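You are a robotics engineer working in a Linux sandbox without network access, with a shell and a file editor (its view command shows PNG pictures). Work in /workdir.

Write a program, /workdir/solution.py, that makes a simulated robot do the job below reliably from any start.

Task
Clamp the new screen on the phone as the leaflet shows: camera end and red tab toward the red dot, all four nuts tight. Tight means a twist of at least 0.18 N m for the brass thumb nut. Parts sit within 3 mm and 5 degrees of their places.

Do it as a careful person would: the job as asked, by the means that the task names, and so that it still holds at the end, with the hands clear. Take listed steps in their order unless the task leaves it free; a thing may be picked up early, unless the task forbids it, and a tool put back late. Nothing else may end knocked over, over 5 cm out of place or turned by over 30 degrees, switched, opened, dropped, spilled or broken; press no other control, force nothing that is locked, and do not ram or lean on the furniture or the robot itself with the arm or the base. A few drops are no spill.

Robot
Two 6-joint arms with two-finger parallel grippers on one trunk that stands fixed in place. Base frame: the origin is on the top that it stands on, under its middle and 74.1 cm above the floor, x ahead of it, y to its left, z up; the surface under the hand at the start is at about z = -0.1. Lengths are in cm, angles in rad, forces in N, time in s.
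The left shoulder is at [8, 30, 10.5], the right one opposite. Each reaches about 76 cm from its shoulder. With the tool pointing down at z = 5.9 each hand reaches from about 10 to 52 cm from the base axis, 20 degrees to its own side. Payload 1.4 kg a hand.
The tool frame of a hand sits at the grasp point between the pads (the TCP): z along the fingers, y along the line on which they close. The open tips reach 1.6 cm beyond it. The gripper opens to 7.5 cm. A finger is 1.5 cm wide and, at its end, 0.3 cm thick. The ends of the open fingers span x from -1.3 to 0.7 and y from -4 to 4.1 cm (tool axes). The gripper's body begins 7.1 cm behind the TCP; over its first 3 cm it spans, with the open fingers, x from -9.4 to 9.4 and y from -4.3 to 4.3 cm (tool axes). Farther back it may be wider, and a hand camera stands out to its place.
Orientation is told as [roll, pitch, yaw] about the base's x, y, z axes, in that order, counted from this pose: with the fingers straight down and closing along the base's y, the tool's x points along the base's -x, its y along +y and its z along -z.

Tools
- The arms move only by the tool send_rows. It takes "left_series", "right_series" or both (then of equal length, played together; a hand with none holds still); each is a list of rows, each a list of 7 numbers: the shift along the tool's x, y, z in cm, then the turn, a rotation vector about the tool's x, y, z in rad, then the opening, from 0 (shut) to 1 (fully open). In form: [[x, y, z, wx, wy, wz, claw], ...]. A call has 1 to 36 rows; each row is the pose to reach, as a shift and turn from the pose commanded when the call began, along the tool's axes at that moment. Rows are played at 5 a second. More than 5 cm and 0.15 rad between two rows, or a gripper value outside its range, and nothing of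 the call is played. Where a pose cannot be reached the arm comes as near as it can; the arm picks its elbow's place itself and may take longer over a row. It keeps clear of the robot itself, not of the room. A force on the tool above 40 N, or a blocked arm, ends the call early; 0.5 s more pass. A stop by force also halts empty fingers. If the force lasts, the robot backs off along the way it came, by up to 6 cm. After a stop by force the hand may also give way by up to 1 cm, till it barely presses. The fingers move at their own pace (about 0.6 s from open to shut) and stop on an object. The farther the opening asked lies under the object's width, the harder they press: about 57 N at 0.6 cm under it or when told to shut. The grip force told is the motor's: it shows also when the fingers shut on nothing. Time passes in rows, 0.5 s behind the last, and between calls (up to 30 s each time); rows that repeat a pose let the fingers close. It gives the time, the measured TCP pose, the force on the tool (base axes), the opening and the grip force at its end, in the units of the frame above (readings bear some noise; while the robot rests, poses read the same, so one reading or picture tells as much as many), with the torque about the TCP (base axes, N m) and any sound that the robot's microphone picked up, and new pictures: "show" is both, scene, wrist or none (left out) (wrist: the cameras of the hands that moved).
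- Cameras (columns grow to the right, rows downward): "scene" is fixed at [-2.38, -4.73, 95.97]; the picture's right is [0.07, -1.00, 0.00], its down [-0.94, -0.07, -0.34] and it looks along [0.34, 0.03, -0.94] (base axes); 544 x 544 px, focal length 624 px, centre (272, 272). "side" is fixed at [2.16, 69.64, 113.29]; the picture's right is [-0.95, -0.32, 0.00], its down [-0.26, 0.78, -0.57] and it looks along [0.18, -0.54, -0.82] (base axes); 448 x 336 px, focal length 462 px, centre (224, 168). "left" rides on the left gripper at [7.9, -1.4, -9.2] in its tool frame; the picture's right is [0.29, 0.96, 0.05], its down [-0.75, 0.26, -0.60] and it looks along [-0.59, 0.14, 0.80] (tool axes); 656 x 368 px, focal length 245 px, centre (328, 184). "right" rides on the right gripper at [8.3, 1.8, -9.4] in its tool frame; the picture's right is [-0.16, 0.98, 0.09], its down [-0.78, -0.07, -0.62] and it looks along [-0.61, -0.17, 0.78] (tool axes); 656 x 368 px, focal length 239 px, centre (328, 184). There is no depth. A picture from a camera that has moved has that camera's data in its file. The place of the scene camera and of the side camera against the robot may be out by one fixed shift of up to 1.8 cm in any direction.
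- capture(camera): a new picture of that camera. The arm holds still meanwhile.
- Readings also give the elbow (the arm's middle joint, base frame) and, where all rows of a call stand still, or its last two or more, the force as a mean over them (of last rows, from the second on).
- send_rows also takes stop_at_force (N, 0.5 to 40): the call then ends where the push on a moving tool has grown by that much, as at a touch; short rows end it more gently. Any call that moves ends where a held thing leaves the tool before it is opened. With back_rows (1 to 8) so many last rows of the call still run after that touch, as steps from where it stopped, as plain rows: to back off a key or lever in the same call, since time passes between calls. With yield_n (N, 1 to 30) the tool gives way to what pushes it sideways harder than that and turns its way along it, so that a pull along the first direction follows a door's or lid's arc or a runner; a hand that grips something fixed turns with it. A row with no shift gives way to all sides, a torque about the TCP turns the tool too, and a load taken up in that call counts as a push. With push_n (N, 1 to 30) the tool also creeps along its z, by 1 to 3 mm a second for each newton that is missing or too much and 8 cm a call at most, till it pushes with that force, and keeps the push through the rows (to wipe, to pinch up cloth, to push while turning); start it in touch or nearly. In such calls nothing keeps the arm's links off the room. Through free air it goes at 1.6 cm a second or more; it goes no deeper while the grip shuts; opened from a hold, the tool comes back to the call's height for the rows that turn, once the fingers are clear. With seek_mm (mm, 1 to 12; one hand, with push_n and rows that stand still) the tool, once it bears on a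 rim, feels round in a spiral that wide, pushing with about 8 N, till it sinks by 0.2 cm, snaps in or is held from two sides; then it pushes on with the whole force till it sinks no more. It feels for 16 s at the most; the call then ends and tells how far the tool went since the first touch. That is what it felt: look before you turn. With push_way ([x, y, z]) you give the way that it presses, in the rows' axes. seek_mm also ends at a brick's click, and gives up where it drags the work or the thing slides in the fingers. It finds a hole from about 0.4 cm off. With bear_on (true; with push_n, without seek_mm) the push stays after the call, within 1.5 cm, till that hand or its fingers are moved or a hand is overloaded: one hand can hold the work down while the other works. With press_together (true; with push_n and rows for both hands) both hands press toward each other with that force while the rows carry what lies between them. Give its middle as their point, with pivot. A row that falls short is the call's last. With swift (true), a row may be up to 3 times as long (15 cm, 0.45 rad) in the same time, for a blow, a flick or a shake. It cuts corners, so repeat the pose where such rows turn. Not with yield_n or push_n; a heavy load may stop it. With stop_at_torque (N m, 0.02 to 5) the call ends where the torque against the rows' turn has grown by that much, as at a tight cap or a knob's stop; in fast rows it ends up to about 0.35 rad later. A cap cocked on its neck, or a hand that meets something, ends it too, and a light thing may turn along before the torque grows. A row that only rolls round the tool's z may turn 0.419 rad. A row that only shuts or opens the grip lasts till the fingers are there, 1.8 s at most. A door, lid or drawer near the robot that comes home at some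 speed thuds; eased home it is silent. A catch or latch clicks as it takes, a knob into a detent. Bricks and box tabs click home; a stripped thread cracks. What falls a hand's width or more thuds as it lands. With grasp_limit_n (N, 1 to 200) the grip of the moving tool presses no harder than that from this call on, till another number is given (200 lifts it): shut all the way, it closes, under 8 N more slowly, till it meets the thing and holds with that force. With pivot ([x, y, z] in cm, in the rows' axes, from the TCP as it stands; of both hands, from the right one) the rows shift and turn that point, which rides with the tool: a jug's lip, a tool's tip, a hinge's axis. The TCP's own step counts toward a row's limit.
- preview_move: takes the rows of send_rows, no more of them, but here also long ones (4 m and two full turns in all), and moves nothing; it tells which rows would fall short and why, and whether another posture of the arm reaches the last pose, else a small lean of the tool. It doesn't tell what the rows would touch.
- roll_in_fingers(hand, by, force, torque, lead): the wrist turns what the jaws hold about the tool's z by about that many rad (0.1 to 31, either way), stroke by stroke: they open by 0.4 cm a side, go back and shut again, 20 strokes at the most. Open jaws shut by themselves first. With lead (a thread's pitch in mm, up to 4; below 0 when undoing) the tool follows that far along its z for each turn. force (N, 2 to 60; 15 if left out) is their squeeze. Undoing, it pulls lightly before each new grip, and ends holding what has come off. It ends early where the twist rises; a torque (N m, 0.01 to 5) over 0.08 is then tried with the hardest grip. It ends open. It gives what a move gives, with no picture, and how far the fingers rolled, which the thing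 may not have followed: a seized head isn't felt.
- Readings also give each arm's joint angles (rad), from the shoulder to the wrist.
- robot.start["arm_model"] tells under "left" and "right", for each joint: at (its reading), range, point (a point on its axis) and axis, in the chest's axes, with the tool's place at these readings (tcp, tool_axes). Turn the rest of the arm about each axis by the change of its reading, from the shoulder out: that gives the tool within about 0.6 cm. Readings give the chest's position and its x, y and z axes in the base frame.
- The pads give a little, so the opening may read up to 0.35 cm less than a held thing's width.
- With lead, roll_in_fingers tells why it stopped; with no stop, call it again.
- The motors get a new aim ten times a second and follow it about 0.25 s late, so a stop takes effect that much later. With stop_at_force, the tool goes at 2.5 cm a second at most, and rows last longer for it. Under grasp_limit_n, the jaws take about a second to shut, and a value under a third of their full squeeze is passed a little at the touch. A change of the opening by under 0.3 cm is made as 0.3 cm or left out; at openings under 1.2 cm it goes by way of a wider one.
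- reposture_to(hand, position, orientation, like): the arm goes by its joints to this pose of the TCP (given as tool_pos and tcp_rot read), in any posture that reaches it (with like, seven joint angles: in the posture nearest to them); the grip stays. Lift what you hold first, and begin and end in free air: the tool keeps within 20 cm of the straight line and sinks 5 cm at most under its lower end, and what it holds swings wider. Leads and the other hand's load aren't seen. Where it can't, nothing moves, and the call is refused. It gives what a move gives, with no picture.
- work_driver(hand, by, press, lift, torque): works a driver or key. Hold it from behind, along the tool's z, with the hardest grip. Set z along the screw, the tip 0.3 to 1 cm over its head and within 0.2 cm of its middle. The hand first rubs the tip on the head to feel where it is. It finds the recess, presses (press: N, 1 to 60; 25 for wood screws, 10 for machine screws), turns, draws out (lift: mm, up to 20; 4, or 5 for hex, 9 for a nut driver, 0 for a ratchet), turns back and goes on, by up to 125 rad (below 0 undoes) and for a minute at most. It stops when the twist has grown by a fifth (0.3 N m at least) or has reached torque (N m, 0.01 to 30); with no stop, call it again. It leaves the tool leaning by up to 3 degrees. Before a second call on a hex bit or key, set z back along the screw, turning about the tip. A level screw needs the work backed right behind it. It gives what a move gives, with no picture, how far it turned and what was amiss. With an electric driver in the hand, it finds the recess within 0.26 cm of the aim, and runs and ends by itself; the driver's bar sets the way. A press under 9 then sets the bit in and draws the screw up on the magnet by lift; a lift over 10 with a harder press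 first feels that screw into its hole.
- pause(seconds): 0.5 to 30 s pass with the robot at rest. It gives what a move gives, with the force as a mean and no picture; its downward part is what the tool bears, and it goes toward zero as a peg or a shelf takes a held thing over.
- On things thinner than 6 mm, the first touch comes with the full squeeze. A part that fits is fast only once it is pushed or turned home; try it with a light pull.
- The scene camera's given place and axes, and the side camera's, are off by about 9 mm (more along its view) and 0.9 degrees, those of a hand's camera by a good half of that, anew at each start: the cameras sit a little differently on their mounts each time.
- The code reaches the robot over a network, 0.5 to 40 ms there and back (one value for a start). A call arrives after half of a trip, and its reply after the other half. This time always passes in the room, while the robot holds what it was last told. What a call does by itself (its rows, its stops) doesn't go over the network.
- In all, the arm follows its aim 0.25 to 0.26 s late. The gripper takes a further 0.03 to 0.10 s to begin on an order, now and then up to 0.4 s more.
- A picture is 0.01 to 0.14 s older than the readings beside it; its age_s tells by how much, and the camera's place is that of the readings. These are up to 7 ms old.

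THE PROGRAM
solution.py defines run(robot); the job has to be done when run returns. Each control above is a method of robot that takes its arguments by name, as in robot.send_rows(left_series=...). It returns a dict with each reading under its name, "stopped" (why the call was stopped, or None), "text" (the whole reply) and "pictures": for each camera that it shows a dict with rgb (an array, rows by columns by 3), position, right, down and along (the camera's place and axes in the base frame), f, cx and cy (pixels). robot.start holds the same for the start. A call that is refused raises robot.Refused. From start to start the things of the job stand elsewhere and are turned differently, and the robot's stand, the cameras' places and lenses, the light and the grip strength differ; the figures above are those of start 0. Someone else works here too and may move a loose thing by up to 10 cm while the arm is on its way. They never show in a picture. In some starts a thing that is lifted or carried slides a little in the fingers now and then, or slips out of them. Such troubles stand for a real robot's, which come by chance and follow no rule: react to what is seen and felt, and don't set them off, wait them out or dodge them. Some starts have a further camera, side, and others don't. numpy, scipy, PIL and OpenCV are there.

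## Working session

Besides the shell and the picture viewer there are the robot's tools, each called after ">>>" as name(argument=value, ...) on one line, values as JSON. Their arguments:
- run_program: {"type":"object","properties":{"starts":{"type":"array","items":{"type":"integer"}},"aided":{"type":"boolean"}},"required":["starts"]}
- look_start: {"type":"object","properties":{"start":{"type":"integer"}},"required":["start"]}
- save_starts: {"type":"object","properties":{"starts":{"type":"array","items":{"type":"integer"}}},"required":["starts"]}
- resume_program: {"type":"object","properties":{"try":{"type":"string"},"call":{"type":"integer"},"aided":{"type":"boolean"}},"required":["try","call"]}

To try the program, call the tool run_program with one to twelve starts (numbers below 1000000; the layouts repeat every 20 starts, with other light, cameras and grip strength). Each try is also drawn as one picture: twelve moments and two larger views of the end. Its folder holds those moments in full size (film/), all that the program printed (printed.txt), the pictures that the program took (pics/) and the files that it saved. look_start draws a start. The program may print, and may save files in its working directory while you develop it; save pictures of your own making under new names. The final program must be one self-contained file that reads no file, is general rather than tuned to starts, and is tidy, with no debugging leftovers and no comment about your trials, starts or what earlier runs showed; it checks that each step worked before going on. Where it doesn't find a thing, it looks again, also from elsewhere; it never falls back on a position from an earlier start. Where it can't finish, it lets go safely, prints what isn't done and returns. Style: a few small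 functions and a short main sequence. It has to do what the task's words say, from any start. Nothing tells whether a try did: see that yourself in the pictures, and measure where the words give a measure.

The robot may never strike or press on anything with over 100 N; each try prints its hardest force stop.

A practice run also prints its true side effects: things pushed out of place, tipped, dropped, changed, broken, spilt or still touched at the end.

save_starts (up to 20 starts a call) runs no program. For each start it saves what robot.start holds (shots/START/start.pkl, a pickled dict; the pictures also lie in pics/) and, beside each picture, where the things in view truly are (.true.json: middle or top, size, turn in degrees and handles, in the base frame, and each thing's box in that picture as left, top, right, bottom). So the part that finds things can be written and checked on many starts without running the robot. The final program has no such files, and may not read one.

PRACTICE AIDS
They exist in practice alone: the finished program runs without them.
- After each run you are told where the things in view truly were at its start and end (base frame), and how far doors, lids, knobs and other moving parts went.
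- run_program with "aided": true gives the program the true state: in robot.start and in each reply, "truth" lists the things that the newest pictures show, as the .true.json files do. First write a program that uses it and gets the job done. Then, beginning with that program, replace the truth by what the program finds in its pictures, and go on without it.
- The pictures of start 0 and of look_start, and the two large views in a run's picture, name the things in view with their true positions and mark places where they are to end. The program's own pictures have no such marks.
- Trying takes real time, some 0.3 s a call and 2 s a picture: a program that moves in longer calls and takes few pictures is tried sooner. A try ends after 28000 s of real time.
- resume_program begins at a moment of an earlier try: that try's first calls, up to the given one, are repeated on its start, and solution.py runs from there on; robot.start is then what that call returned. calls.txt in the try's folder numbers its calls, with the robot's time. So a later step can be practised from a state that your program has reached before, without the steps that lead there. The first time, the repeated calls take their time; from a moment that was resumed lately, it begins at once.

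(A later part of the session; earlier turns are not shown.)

```bash
cd /workdir && wc -l src/* && cat final.sh dev.sh tr.sh ed.py
```

```text
   96 src/10_geometry.py
  137 src/20_shapes.py
   82 src/25_parts.py
  118 src/30_vision.py
   31 src/35_finder.py
  242 src/40_arm.py
   43 src/45_survey.py
  111 src/50_room.py
  108 src/55_travel.py
  132 src/60_plan.py
  224 src/70_handling.py
   68 src/80_nuts.py
   53 src/90_run.py
 1445 total
#!/bin/sh
# final build: the sources without the tracing lines
cd /workdir && cat src/*.py | grep -v '#DEV$' > solution.py && ! grep -n 'trace\|TR\[\|Spy\|\bMM\b' solution.py
#!/bin/sh
# dev build: sources + tracing + an experiment
cd /workdir && cat src/*.py dev/trace.py "$@" > solution.py
#!/bin/sh
# tr.sh RUN PATTERN [width]: grep a trace
grep -hE "$2" /workdir/runs/$1*/trace.txt | sed -E 's/ +/ /g; s/\[ /[/g' | cut -c1-${3:-190}
import glob
def sub(a, b):
    hits=[p for p in sorted(glob.glob('/workdir/src/*.py')) if a in open(p).read()]
    assert len(hits)==1 and open(hits[0]).read().count(a)==1,(hits,a)
    s=open(hits[0]).read();open(hits[0],'w').write(s.replace(a,b))
def fn(name, text):
    """replace a whole def (top level or method) by text"""
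    import re
    for p in sorted(glob.glob('/workdir/src/*.py')):
        s=open(p).read();m=re.search(r'^( *)def '+name+r'\(.*\n(?:\1 +.*\n|\n(?=\1 ))*',s,re.M)
        if m: open(p,'w').write(s[:m.start()]+text.lstrip('\n')+(s[m.end():] if text else s[m.end():].lstrip('\n')));return
    raise KeyError(name)
```

```bash
cd /workdir && cat src/10_geometry.py src/20_shapes.py src/25_parts.py src/40_arm.py
```

```text
"""Clamp the new screen on the phone: phone, screen, pad, sleeves, plate, nuts.

Lengths are in cm and angles in rad; a pose is a 4 x 4 matrix.
"""
import re
from collections import defaultdict, namedtuple
from contextlib import suppress
from functools import cache
from itertools import cycle, groupby, product

import cv2
import numpy as np
from numpy.linalg import inv, norm
from scipy.spatial.distance import cdist
from scipy.spatial.transform import Rotation

UP = np.array([0.0, 0.0, 1.0])
FINGERS_DOWN = np.diag([-1.0, 1.0, -1.0, 1.0])
CORNERS = ((1, 1), (-1, 1), (-1, -1), (1, -1))


class Trouble(Exception):
    """A step did not work."""


# ---------------------------------------------------------------- poses

def frame(shift=(0, 0, 0), turn=(0, 0, 0)):
    pose = np.eye(4)
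    pose[:3, :3] = cv2.Rodrigues(np.array(turn, float))[0]
    pose[:3, 3] = shift
    return pose


def difference(a, b):
    """Shift and turn that lead from pose a to pose b, in the axes of a."""
    step = inv(a) @ b
    return np.r_[step[:3, 3], Rotation.from_matrix(step[:3, :3]).as_rotvec()]


def apply(pose, points):
    return np.asarray(points) @ pose[:3, :3].T + pose[:3, 3]


def raised(pose, height):
    return frame(height * UP) @ pose


def backed(tool, distance):
    return tool @ frame(-distance * UP)


def scaled(pose, factor):
    return frame(pose[:3, 3] * (factor - 1)) @ pose


def heading(pose):
    return np.arctan2(pose[1, 0], pose[0, 0])


def wrapped(angle):
    return (angle + np.pi) % (2 * np.pi) - np.pi


def levelled(pose):
    return frame(pose[:3, 3], heading(pose) * UP)


def tilt(pose):
    return np.arccos(np.clip(abs(pose[2, 2]), 0, 1))


def apart(a, b):
    """Level distance between two poses."""
    return norm(a[:2, 3] - b[:2, 3])


def tool_at(point, yaw=0.0, lean=0.0):
    """Fingers down at a point; a lean tips them away from the hand's camera."""
    return frame(point, yaw * UP) @ frame(turn=(0, -lean, 0)) @ FINGERS_DOWN


def turns(pose, count):
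    return [pose @ frame(turn=2 * np.pi * k / count * UP) for k in range(count)]


def cheapest(offers, enough=-np.inf):
    """Of tuples that begin with a cost: the first that is cheap enough, or else the cheapest."""
    best = (np.inf, None)
    for offer in offers:
        best = offer if offer[0] < best[0] else best
        if best[0] <= enough:
            break
    return best


# ---------------------------------------------------------------- shapes

GREEN, RED, WARM, PALE, SHADED, DARK, GLOSSY, ANY = range(8)    # how a face differs from its surroundings
LENIENCE = np.array([0, 0, 0, 0, 0.7, 0.7, 0.7, 1])             # what an edge counts for without that difference
GLARE = np.array([0, 0, 0, 0, 0.6, 0, 0.6, 1])                  # and with the opposite one


class Solid:
    """An upright convex prism. Its outline shows as `tone`, the rim of its top as `rim`."""

    def __init__(self, ring, low, high, tone=None, rim=None):
        self.ring, self.low, self.high, self.tone, self.rim = np.array(ring, float), low, high, tone, rim
        sides = np.roll(self.ring, -1, 0) - self.ring
        lengths = norm(sides, axis=1)
        self.along = np.c_[sides / lengths[:, None], 0 * lengths]
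        self.out = np.cross(self.along, UP)
        self.planes = np.vstack([self.out, UP, -UP])
        self.offsets = np.r_[(self.out[:, :2] * self.ring).sum(1), high, -low]
        counts = (lengths / 0.3).astype(int) + 1
        self.side = np.repeat(np.arange(len(counts)), counts)
        share = np.concatenate([(np.arange(n) + 0.5) / n for n in counts])
        self.marks = np.c_[self.ring[self.side] + share[:, None] * sides[self.side], 0 * share]

    def shifted(self, by):
        return Solid(self.ring + by[:2], self.low + by[2], self.high + by[2], self.tone, self.rim)

    def vertices(self):
        return np.array([[x, y, z] for x, y in self.ring for z in (self.low, self.high)])

    def edges(self, eye):
        """Rows of point, direction, inward direction and tone for the edges that face the eye."""
        if self.tone is None:
            return np.zeros((0, 10))
        facing = (((eye[:2] - self.ring) * self.out[:, :2]).sum(1) > 0) & (self.high > self.low)
        near, along, out = facing[self.side], self.along[self.side], self.out[self.side]
        one = np.ones(len(near))
        rows = [np.c_[self.marks + self.high * UP, along, -out, self.tone * one][~near],
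                np.c_[self.marks + self.low * UP, along, np.outer(one, UP), self.tone * one][near]]
        if self.rim is not None:
            rows.append(np.c_[self.marks + self.high * UP, along, -out, self.rim * one][near])
        for corner in self.ring[facing != np.roll(facing, 1)]:
            rows += [[[*corner, z, *UP, *(self.ring.mean(0) - corner), 0, self.tone]]
                     for z in np.arange(self.low + 0.15, self.high - 0.1, 0.2)]
        return np.vstack(rows)

    def probes(self):
        """Rows of point, outward step and tone round the top."""
        girth = np.ptp(self.ring, axis=0).min()
        some = np.linspace(0, len(self.marks), 4 + int(min(20, 6 * girth)), endpoint=False).astype(int)
        return np.c_[self.marks[some] + self.high * UP, self.out[self.side[some]] * (0.18 + 0.04 * girth), 0 * some + self.tone]

    def distance(self, points):
        return (points @ self.planes.T - self.offsets)[:, :-1].max(1)

    def hides(self, eye, points):
        gap = self.offsets + np.r_[[0.12] * len(self.out), -0.02, 0] - points @ self.planes.T
        rate = (eye - points) @ self.planes.T + 1e-9
        return np.where(rate < 0, gap / rate, 0).max(1) < np.where(rate > 0, gap / rate, 1).min(1)


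def box(x, y, half_x, half_y, *rest, radius=0.0):
    arc = np.linspace(0, np.pi / 2, 5 if radius else 1)
    return Solid([[x + a * (half_x - radius) + radius * np.cos(t + k * np.pi / 2),
                   y + b * (half_y - radius) + radius * np.sin(t + k * np.pi / 2)]
                  for k, (a, b) in enumerate(CORNERS) for t in arc], *rest)


def disc(x, y, radius, *rest):
    count = 16 if radius < 0.5 else 32
    arc = np.arange(count) * 2 * np.pi / count
    return Solid(np.c_[np.cos(arc), np.sin(arc)] * radius / np.cos(np.pi / count) + [x, y], *rest)


class Roller:
    """A disc that lies on its side, with its axis along x."""

    def __init__(self, x, height, radius, half, *tones):
        self.disc, self.low, self.high = disc(0, 0, radius, -half, half, *tones), height - radius, height + radius
        self.poses = [frame([x, 0, height], [0, way * np.pi / 2, 0]) for way in (1, -1)]
        self.tone, self.probes = tones[0], box(x, 0, half, radius, 0, height, *tones).probes

    def facing(self, eye):
        return max(self.poses, key=lambda pose: apply(inv(pose), eye)[2])

    def edges(self, eye):
        pose = self.facing(eye)
        point, along, inward, tone = np.split(self.disc.edges(apply(inv(pose), eye)), [3, 6, 9], axis=1)
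        return np.c_[apply(pose, point), along @ pose[:3, :3].T, inward @ pose[:3, :3].T, tone]

    def hides(self, eye, points):
        back = inv(self.facing(eye))
        return self.disc.hides(apply(back, eye), apply(back, points))


def visible_edges(solids, eye):
    rows = [solid.edges(eye) for solid in solids]
    owner = np.repeat(np.arange(len(rows)), [len(r) for r in rows])
    rows = np.vstack(rows)
    seen = np.ones(len(rows), bool)
    for k, solid in enumerate(solids):
        if solid.high > solid.low:
            seen &= (owner == k) | ~solid.hides(eye, rows[:, :3])
    return rows[seen]


class Fingers:
    """The outline of the open fingers as the hand's camera sees it, in the tool's frame."""
    low = high = 0
    LINE = np.array([[-5.439, 0.219, -3.903], [-0.657, -0.032, 1.401], [0.673, 0.04, 1.61],
                     [0.548, 0.326, 1.262], [0.561, 0.76, -1.21], [0.557, 2.476, -5.317]])
    STRETCHES = ((0.35, 0.93, 12, (0, 1, 0)), (0.25, 0.75, 4, (0, 1, 0)), (0.45, 0.55, 3, (0, 0, -1)),
                 (0.1, 0.85, 10, (0, -1, 0)), (0.08, 0.85, 14, (0, -1, 0)))

    def __init__(self, width):
        self.half = np.array([0, width / 2, 0])

    def edges(self, eye):
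        rows = np.array([[*(a + t * (b - a) + self.half), *(b - a), *inward, DARK]
                         for a, b, (*span, inward) in zip(self.LINE, self.LINE[1:], self.STRETCHES)
                         for t in np.linspace(*span)])
        return np.vstack([rows, rows * ([1, -1, 1] * 3 + [1])])

    def hulls(self):
        knee = [[-2.9, 0.1, -1.3], [0.7, 0.1, -1.3]]
        root = [[0.7, 0.3, -7], [0.7, 2.9, -6], [-7, 0.3, -7]]
        pieces = np.vstack([self.LINE[1:5], knee]), np.vstack([self.LINE[[0, 4, 5]], knee, root])
        body = np.array([[x, y, z] for x, z in ((1.2, -6.4), (-9, -6.4), (1.2, -10)) for y in (-6.5, 6.5)])
        return [(piece + self.half) * [1, side, 1] for piece in pieces for side in (-1, 1)] + [body]

    def balls(self):
        """Rows of centre and radius for balls that fill the fingers and the gripper's body."""
        knots = [[-0.7, 1.5, -8, 1.4], [0.2, 0.4, -1.2, 0.4], [0.5, 0.15, 1.45, 0.15], [-0.5, 0.15, 1.3, 0.15], [-8, 1.5, -8, 1.4]]
        finger = np.vstack(np.linspace(knots[:-1], knots[1:], 7)) + [*self.half, 0]
        body = [[x, y, -8.5, 1.4] for x in (-8, -4.4, -0.7) for y in (-2.9, 0, 2.9)]
        return np.vstack([finger, finger * [1, -1, 1, 1], body])


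# ---------------------------------------------------------------- the things, at scale 1
# A thing's origin is the middle of its underside; that of the base lies on top of its slab.
# The red dot, the phone's camera and the red tab all lie toward -x.

class Kind:
    """What a thing looks like and how it is handled.

    bulk, solids, seated: the room that it takes, the shapes whose edges show, and those that show in its seat.
    ways: in how many turns it fits its seat, or 0 if it is round.
    marks, sure, level: how many solids a sighting goes by, the score that it needs, and its height above the bench.
    match: the share of its edges that a close view has to show.
    grip: the width that the fingers close on, the height of their tips, and their force.
    entry, release: how high above its seat it meets the guides or studs, and where it is let go.
    righted: for a part that has fallen over, what it becomes when it is tipped toward its -x.
    """

    def __init__(self, name, bulk, solids, ways, sure, level=0, seats=((0, 0, 0),), grip=(0, 0, 0),
                 entry=0, release=0, righted=None, marks=3, match=0.42, seated=None):
        self.name, self.bulk, self.solids, self.ways, self.sure, self.level = name, bulk, solids, ways, sure, level
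        self.seats, (self.width, self.tips, self.force), self.entry, self.release = seats, grip, entry, release
        self.height, self.small = max(solid.high for solid in bulk), bulk[0].ring.max() < 2
        self.righted, self.match, self.seated = righted, match, seated or solids
        self.signs = [solid.probes() for solid in solids[:marks] if solid.tone is not None]
        self.yaws = np.arange(0, 2 * np.pi / ways, np.pi / 36) if ways else [0]


SLAB = 1.45
STUDS = [(a * 5.029, b * 4.623) for a, b in ((1, 1), (-1, -1), (-1, 1), (1, -1))]

BASE = Kind("base", [box(0, 0, 9.5, 6, -SLAB, 0), box(0, 0, 6.9, 3.6, 0, 2.7)],
            [box(0, 0, 9.5, 5.983, 0, 0, PALE), box(0, 0, 5.822, 2.2, 0, 0.6, GREEN), disc(-8.345, 0, 0.678, 0.04, 0.04, RED)]
            + [box(a * 6.591, b * 2.616, 0.293, 0.994, 0, 2.116, GREEN) for a, b in CORNERS]
            + [box(a * 6.146, b * 3.317, 0.152, 0.293, 0, 2.116, GREEN) for a, b in CORNERS]
            + [disc(x, y, 0.288, 0, 4.29, ANY) for x, y in STUDS],
            ways=1, sure=0.6, level=SLAB)
STUD = Kind("stud", [disc(0, 0, 0.4, 0, 4.3)], [], ways=0, sure=1, seats=[(x, y, 0) for x, y in STUDS])
PHONE = Kind("phone", [box(0, 0, 6.2, 2.95, 0, 0.7, radius=0.8)],
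             [box(0.803, 0.824, 3.645, 1.525, 0.7, 0.7, DARK), box(-4.442, 1.232, 1, 1, 0.7, 0.7, DARK, radius=0.3),
              box(-4.442, -1.236, 1, 1, 0.7, 0.7, WARM), box(0, 0, 6.03, 2.786, 0.7, 0.7, DARK, radius=0.58),
              box(0, 0, 5.745, 2.54, 0.7, 0.7, PALE, radius=0.41)],
             ways=1, sure=0.66, level=0.75, seats=[(0, 0, 0.6)], grip=(5.9, 0.1, 20), entry=1.52, release=-0.1)
SCREEN = Kind("screen", [box(0, 0, 6.2, 2.94, 0, 0.25, radius=0.76)],
              [box(0, 0, 6.2, 2.94, 0, 0.25, GLOSSY, radius=0.76),
               Solid([[-5.987, -2.751], [-4.165, -2.751], [-5.987, -1.285]], 0.25, 0.25, RED)],
              ways=1, sure=0.66, level=0.75, seats=[(0, 0, 1.3)], grip=(5.9, -0.15, 10), entry=0.82, release=-0.1)
PAD = Kind("pad", [box(0, 0, 6.15, 2.89, 0, 1.1, radius=0.6)], [box(0, 0, 6.15, 2.89, 0.12, 0.98, WARM, PALE, radius=0.6)],
           ways=2, sure=0.72, level=0.5, seats=[(0, 0, 1.55)], grip=(5.7, 0.25, 5), entry=0.57, release=0.25)
SLEEVE = Kind("sleeve", [disc(0, 0, 0.75, 0, 2.6)], [disc(0, 0, 0.75, 0.14, 2.6, PALE, PALE), disc(0, 0, 0.33, 2.6, 2.6, DARK)],
              ways=0, sure=0.82, match=0.62, seats=STUD.seats, grip=(1.4, 1.2, 25), entry=4.29, release=1.7,
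              seated=[disc(0, 0, 0.75, 0.14, 2.6, ANY, ANY), disc(0, 0, 0.288, 2.6, 4.29)])
PLATE = Kind("plate", [box(0, 0, 7.5, 5.8, 0, 0.96), box(0, 0, 2.58, 0.69, 0.96, 3.1)],
             [box(0, 0, 7.5, 5.8, 0, 0.96, ANY, ANY), box(0, 0, 2.58, 0.69, 0.96, 3.1), box(0, 0, 2.58, 0.69, 3.1, 3.1, PALE)]
             + [disc(x, y, 0.38, 0.96, 0.96, ANY) for x, y in STUDS],
             ways=2, sure=0.8, seats=[(0, 0, 2.6)], grip=(1.4, 1.3, 50), entry=1.69)
NUT = Kind("nut", [disc(0, 0, 1.2, 0, 1.3)], [disc(0, 0, 1.18, 0.53, 1.3, WARM, ANY), disc(0, 0, 0.295, 1.3, 1.3, DARK)],
           ways=0, sure=0.78, match=0.55, seats=[(x, y, 3.56) for x, y in STUDS], grip=(2.35, 0.1, 25), entry=0.73, release=0.5)
PARTS = (PHONE, SCREEN, PAD, SLEEVE, PLATE, NUT)

SLEEVE_ON_SIDE = Kind("lying sleeve", [box(0, 0, 1.3, 0.75, 0, 1.5)],
                      [Roller(0, 0.75, 0.75, 1.3, SHADED, ANY)] + [Roller(x, 0.75, 0.33, 0.001, DARK) for x in (-1.3, 1.3)],
                      ways=2, sure=0.88, marks=1, match=0.48, grip=(1.4, 0.1, 25), righted=SLEEVE)
NUT_ON_RIM = Kind("nut on its rim", [box(0, 0, 0.65, 1.2, 0, 2.36)],
                  [Roller(0.265, 1.18, 1.18, 0.385, WARM, ANY), Roller(-0.385, 1.18, 0.62, 0.265, WARM)],
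                  ways=1, sure=0.7, match=0.48, grip=(2.35, 0.4, 25), righted=NUT)
NUT_ON_HEAD = Kind("upturned nut", NUT.bulk, [disc(0, 0, 1.18, 0, 0.77, WARM, ANY), disc(0, 0, 0.295, 1.3, 1.3, DARK),
                                              disc(0, 0, 0.62, 0.77, 1.3, ANY)],
                   ways=0, sure=0.78, marks=2, match=0.48, grip=(2.35, 0.05, 25), righted=NUT_ON_RIM)
FALLEN = {SLEEVE: [SLEEVE_ON_SIDE], NUT: [NUT_ON_RIM, NUT_ON_HEAD]}


def states(kind):
    """All the ways in which such a part may lie, the upright one first."""
    return states(kind.righted) if kind.righted else [kind, *FALLEN.get(kind, [])]


# The leaflet is a card that leans back, away from the robot; it shows by its foot and its sides.
LEAFLET = Kind("leaflet", [box(0, 7.5 * t, 22, 9.7 - 7.5 * t, 26 * t, 26 * t + 5.2) for t in np.arange(0, 1, 0.2)], [], ways=1, sure=0.6)
LEAFLET.signs = [np.array([[x, -9.3, 0, 0, -0.5, 0, PALE] for x in range(-18, 19, 2)]
                          + [[a * 20.2, 15 * t - 9.3, 26 * t, a * 1.2, 0, 0, PALE] for a in (-1, 1) for t in np.arange(0.05, 0.5, 0.08)])]
LEAFLET.yaws = np.arange(-2.6, -0.5, 0.03)


# ---------------------------------------------------------------- one arm

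class Arm:
    """An arm that is steered by its joints, so that their friction, play and zero errors can be made up for."""
    JOINTS = [0, 1, 3, 4, 5, 6]
    SLACK = np.array([0.009, 0.021, 0.013, 0.014, 0.014, 0.012])    # how far friction keeps a joint from its aim
    FLEX = np.array([0, 0.075, 0.05, 0.17, 0.15, 0.12])             # share of that gap by which the reading runs ahead
    PLAY = np.array([0.0023, 0, 0, 0, 0, 0])                        # gear play that gravity does not take up

    def __init__(self, robot, side):
        self.robot, self.side = robot, side
        model, chest = robot.start["arm_model"][side], np.round(robot.start["chest position"], 1)
        self.zero, self.points, self.axes, limits = (np.array(model[key])[self.JOINTS]
                                                     for key in ("at", "point", "axis", "range"))
        self.points += chest
        self.lowest, self.highest = limits[:, 0] + 0.025, limits[:, 1] - 0.025
        self.tool = frame(model["tcp"] + chest, Rotation.from_matrix(np.transpose(model["tool_axes"])).as_rotvec())
        self.offset = np.zeros(6)                       # true minus read joint angles
        self.claw, self.load, self.parked, self.adrift = 1.0, None, False, False
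        self.note(robot.start, self.zero)
        self.mount = inv(self.pose()) @ Photo(robot.start["pictures"][side]).pose

    def note(self, reply, aim):
        """Take in the readings; without an aim, the arm is holding still where it was stopped."""
        self.reply, self.width = reply, reply[self.side + "_gripper_width"]
        turn = Rotation.from_euler("xyz", reply[self.side + "_tcp_rot"]).as_rotvec()
        joints = np.array(reply[self.side + "_joint angles"])[self.JOINTS]
        pose, rates = self.chain(joints)
        miss = difference(pose, frame(reply[self.side + "_tool_pos"], turn) @ FINGERS_DOWN)
        weighted = rates.T * np.square([0.055] * 3 + [1] * 3)       # blend the two noisy readings
        joints += np.linalg.solve(weighted @ rates + np.eye(6), weighted @ miss)
        self.aim = joints if aim is None else aim
        self.joints = joints - self.FLEX * (self.aim - joints) - self.PLAY * np.tanh((self.aim - joints) / 0.002)

    def links(self, joints):
        """The tool's pose, and an axis and a point for each joint."""
        pose, lines = np.eye(4), []
        for axis, point, angle in zip(self.axes, self.points, joints - self.zero):
            lines.append((pose[:3, :3] @ axis, apply(pose, point)))
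            step = frame(turn=axis * angle)
            step[:3, 3] = point - step[:3, :3] @ point
            pose = pose @ step
        return pose @ self.tool, *np.swapaxes(lines, 0, 1)

    def chain(self, joints):
        """The tool's pose and its Jacobian, in the tool's axes."""
        pose, axes, points = self.links(joints)
        return pose, np.hstack([np.cross(axes, pose[:3, 3] - points) @ pose[:3, :3], axes @ pose[:3, :3]]).T

    def pose(self, joints=None):
        """Where the tool truly is at these readings, by default the latest."""
        return self.links((self.joints if joints is None else joints) + self.offset)[0]

    def tip_height(self):
        return apply(self.pose(), Fingers.LINE)[:, 2].min()

    def balls(self, joints, width):
        """Rows of centre and radius for balls that fill the arm; the first five are its upper arm."""
        pose, _, points = self.links(joints + self.offset)
        knots = np.c_[points[1:], [4.5, 4, 4, 5, 3.5]]
        hand = np.vstack([Fingers(width).balls(), np.linspace([-1, 0, -13, 1], [*self.mount[:3, 3], 1.6], 5)])
        return np.vstack([*np.linspace(knots[:-1], knots[1:], 6, axis=1), np.c_[apply(pose, hand[:, :3]), hand[:, 3]]])

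    def bearing(self, pose):
        return np.arctan2(*(pose[:2, 3] - self.points[0, :2])[::-1])

    def reach(self, pose):
        return norm(pose[:2, 3] - self.points[0, :2])

    def twist(self, tool):
        return wrapped(heading(tool @ FINGERS_DOWN) - self.bearing(tool))

    def swung(self, bearing, reach, height, twist=0.0):
        """A pose with the fingers down, told from the arm's own axis."""
        x, y, _ = self.points[0]
        return tool_at([x + reach * np.cos(bearing), y + reach * np.sin(bearing), height], bearing + twist)

    def solve(self, target, margin=0.015, joints=None):
        """Readings that bring the tool to the target, and by how much its joints' ends make it miss."""
        if joints is None:
            joints = np.r_[self.bearing(target) * self.axes[0, 2], self.zero[1:5], self.twist(target) * self.axes[5, 2]]
        low = self.lowest + margin - np.minimum(self.offset, 0)
        high = self.highest - margin - np.maximum(self.offset, 0)
        weight = np.array([1, 1, 1, 5, 5, 5])
        for _ in range(25):
            joints = np.clip(joints, low, high)
            pose, rates = self.chain(joints + self.offset)
            miss, rates = difference(pose, target) * weight, rates * weight[:, None]
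            step = np.linalg.lstsq(rates, miss, rcond=None)[0]
            free = ~((joints <= low) & (step < 0) | (joints >= high) & (step > 0))
            step = np.linalg.lstsq(rates * free, miss, rcond=None)[0]
            if abs(step).max() < 1e-4:
                break
            joints = joints + step * min(1, 0.5 / abs(step).max())
        return np.clip(joints, low, high), norm(miss)

    def spaced(self, aims):
        """The aims, with more put in where they lie further apart than a row may go."""
        rows = [self.aim]
        for aim in np.clip(aims, self.lowest, self.highest):
            step = difference(self.links(rows[-1])[0], self.links(aim)[0])
            rows += list(np.linspace(rows[-1], aim, int(max(norm(step[:3]) / 4.5, norm(step[3:]) / 0.14)) + 2)[1:])
        return rows[1:]

    def rows(self, aims, claw):
        origin = self.links(self.aim)[0]
        return {self.side + "_series": [[*difference(origin, self.links(aim)[0]).tolist(), float(claw)] for aim in aims]}

    def shortfall(self, tool, width):
        """By how much the robot would hold the arm off a pose to keep it clear of its own body."""
        reply = self.robot.preview_move(**self.rows(np.linspace(self.aim, self.solve(tool)[0], 4)[1:], width / 7.5))
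        return sum(map(float, re.findall(r"3 \(.*body; short by ([\d.]+)", reply["text"])))

    def send(self, aims, **options):
        """Play a list of joint aims."""
        aims = self.spaced(aims)
        for first in range(0, len(aims), 36):
            batch = aims[first:first + 36]
            reply = self.robot.send_rows(**self.rows(batch, self.claw), **options)
            stopped = reply["stopped"] or "out of reach" in reply["text"] and "out of reach"
            self.note(reply, None if stopped else batch[-1])
            trace_move(self)  #DEV
            if stopped:
                self.load = None if "left the tool" in stopped else self.load
                self.adrift = True
                raise Trouble(f"the {self.side} arm was stopped ({stopped})")

    def rest(self):
        """Command the pose that the arm stands in: after any stop, rows count from a known pose only then."""
        self.note(self.robot.pause(seconds=1), None)
        position, orientation, like = (self.reply[self.side + key] for key in ("_tool_pos", "_tcp_rot", "_joint angles"))
        with suppress(self.robot.Refused):
            self.note(self.robot.reposture_to(hand=self.side, position=position, orientation=orientation, like=like), self.aim)
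        self.adrift = False

    def line(self, start, target, pace):
        """Joint angles along a straight line from the joints `start` to a pose, `pace` cm to a row."""
        goal = self.solve(target)[0]
        a, b = self.pose(start), self.pose(goal)
        count = int(max(norm((b - a)[:3, 3]) / pace, norm(difference(a, b)[3:]) / 0.135, abs(goal - start).max() / 0.18)) + 1
        path = []
        for share in np.arange(1, count) / count:
            between = start + share * (goal - start)
            pose = self.pose(between)
            pose[:3, 3] = a[:3, 3] + share * (b - a)[:3, 3]
            path.append(self.solve(pose, joints=between)[0])
        return path + [goal]

    def path(self, targets, pace, start):
        path = [start]
        for target in targets:
            path += self.line(path[-1], target, pace)
        return path

    def move(self, *targets, pace=3.0):
        path, self.parked = self.path(targets, pace, self.joints), False
        aims = list(path[1:] + np.clip(np.diff(path, axis=0) / 0.003, -0.75, 0.75) * self.SLACK)
        self.send(aims + aims[-1:])

    def nudge(self, step, rows=1):
        """A short step of the joints, each aim running ahead by what the friction takes."""
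        way, lag = np.sign(step) * (abs(step) > 0.0012), self.aim - self.joints
        lead = np.where(way, way * np.clip(way * lag, 0.7 * self.SLACK, 1.7 * self.SLACK), lag)
        self.send([self.joints + lead + way * abs(step) * min(1, k / rows) for k in range(1, rows + 2)])

    def creep(self, target):
        miss = difference(self.pose(), target)
        step = self.solve(target, joints=self.joints)[0] - self.joints
        self.nudge(step, 1 + int(norm(miss[:3]) / 0.5 + norm(miss[3:]) / 0.08))

    def settle(self, target):
        for _ in range(3):
            self.creep(target)
            if norm((self.pose() - target)[:3, 3]) < 0.18:
                break

    def correction(self, target, point, round_part):
        """Steps of shoulder and wrist that bring a point of the tool to where the target has it.

        A round part may turn, so that the wrist's roll, with its short lever, can do the fine work.
        """
        pose, rates = self.chain(self.joints + self.offset)
        miss = difference(pose @ frame(point), target @ frame(point))
        rates[:3] += np.cross(rates[3:].T, point).T
        rows, ease = ([0, 1, 2], [0, 1, 0, 0.06, 0.3, 1]) if round_part else ([0, 1, 2, 5], [0, 1, 0, 1, 1, 1])
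        return np.linalg.lstsq(rates[rows] * ease, miss[rows], rcond=None)[0] * ease

    def poise(self, target, height):
        """Hover so that the shoulder alone, which swings true whatever its friction, can lower the tool to the target."""
        goal = self.solve(target, joints=self.joints)[0]
        goal[1] -= height / self.chain(goal)[1][2, 1]
        self.creep(self.pose(goal))

    def trim(self, target, point, round_part):
        """While hovering, correct with the wrist until the point would come down on its place."""
        for _ in range(8):
            step = self.correction(target, point, round_part)
            trace("    trim", step * 1e3)  #DEV
            step *= abs(step) > [1, 1, 1, 0.003, 0.0025, 0.005]
            if not step.any():
                break
            self.nudge(0.85 * step)

    def dip(self, depth):
        step = depth / -(self.pose()[2, :3] @ self.chain(self.joints + self.offset)[1][:3, 1])
        self.nudge(np.array([0, step, 0, 0, 0, 0]), 1 + int(abs(depth) / 0.25))

    def lower(self, target):
        """Go down to the target in short steps, and tell how far above it the tool was held up."""
        gaps, bears = [np.inf] * 4 + [(self.pose() - target)[2, 3]], False
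        while gaps[-1] > 0.1 and gaps[-3 if bears else -5] - gaps[-1] > 0.12:
            self.creep(raised(target, max(gaps[-1] - 0.4, -0.1)))
            gaps.append((self.pose() - target)[2, 3])
            bears = self.reply[self.side + "_ft_force"][2] > 4
        return gaps[-1]

    def grip(self, width, force=None, rows=2):
        self.claw = min(1.0, width / 7.5)
        rest = self.joints + np.clip(self.aim - self.joints, -0.7 * self.SLACK, 0.7 * self.SLACK)
        self.send([rest] * rows, **({"grasp_limit_n": force} if force else {}))

    def look(self):
        photo = Photo(self.robot.capture(camera=self.side)["pictures"][self.side])
        photo.pose = self.pose() @ self.mount
        photo.cover(self.pose(), Fingers(self.width).hulls())
        trace_photo(self, photo)  #DEV
        return photo

    def calibrate(self):
        """Find how the camera sits on the hand from the outline of the open fingers."""
        photos = [Photo(reply["pictures"][self.side]) for reply in (self.robot.capture(camera=self.side), self.robot.start)]
        best = Fit(inv(self.mount), 0, 0)
        for photo, depth in product(photos, (0, 1.2, -1.2)):
            photo.pose = np.eye(4)
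            fit = photo.search([Fingers(self.width)], raised(inv(self.mount), depth), 1, [0.5] * 3 + [0.007] * 3, 2)
            best = max(best, photo.fit([Fingers(self.width)], fit.pose, 1, [0.5] * 3 + [0.003] * 3), key=lambda fit: fit.share)
        trace("calibrated", best.share, difference(inv(self.mount), best.pose) * MM)  #DEV
        if best.share < 0.55:
            raise Trouble(f"the {self.side} camera does not show the fingers")
        self.mount = inv(best.pose)
```

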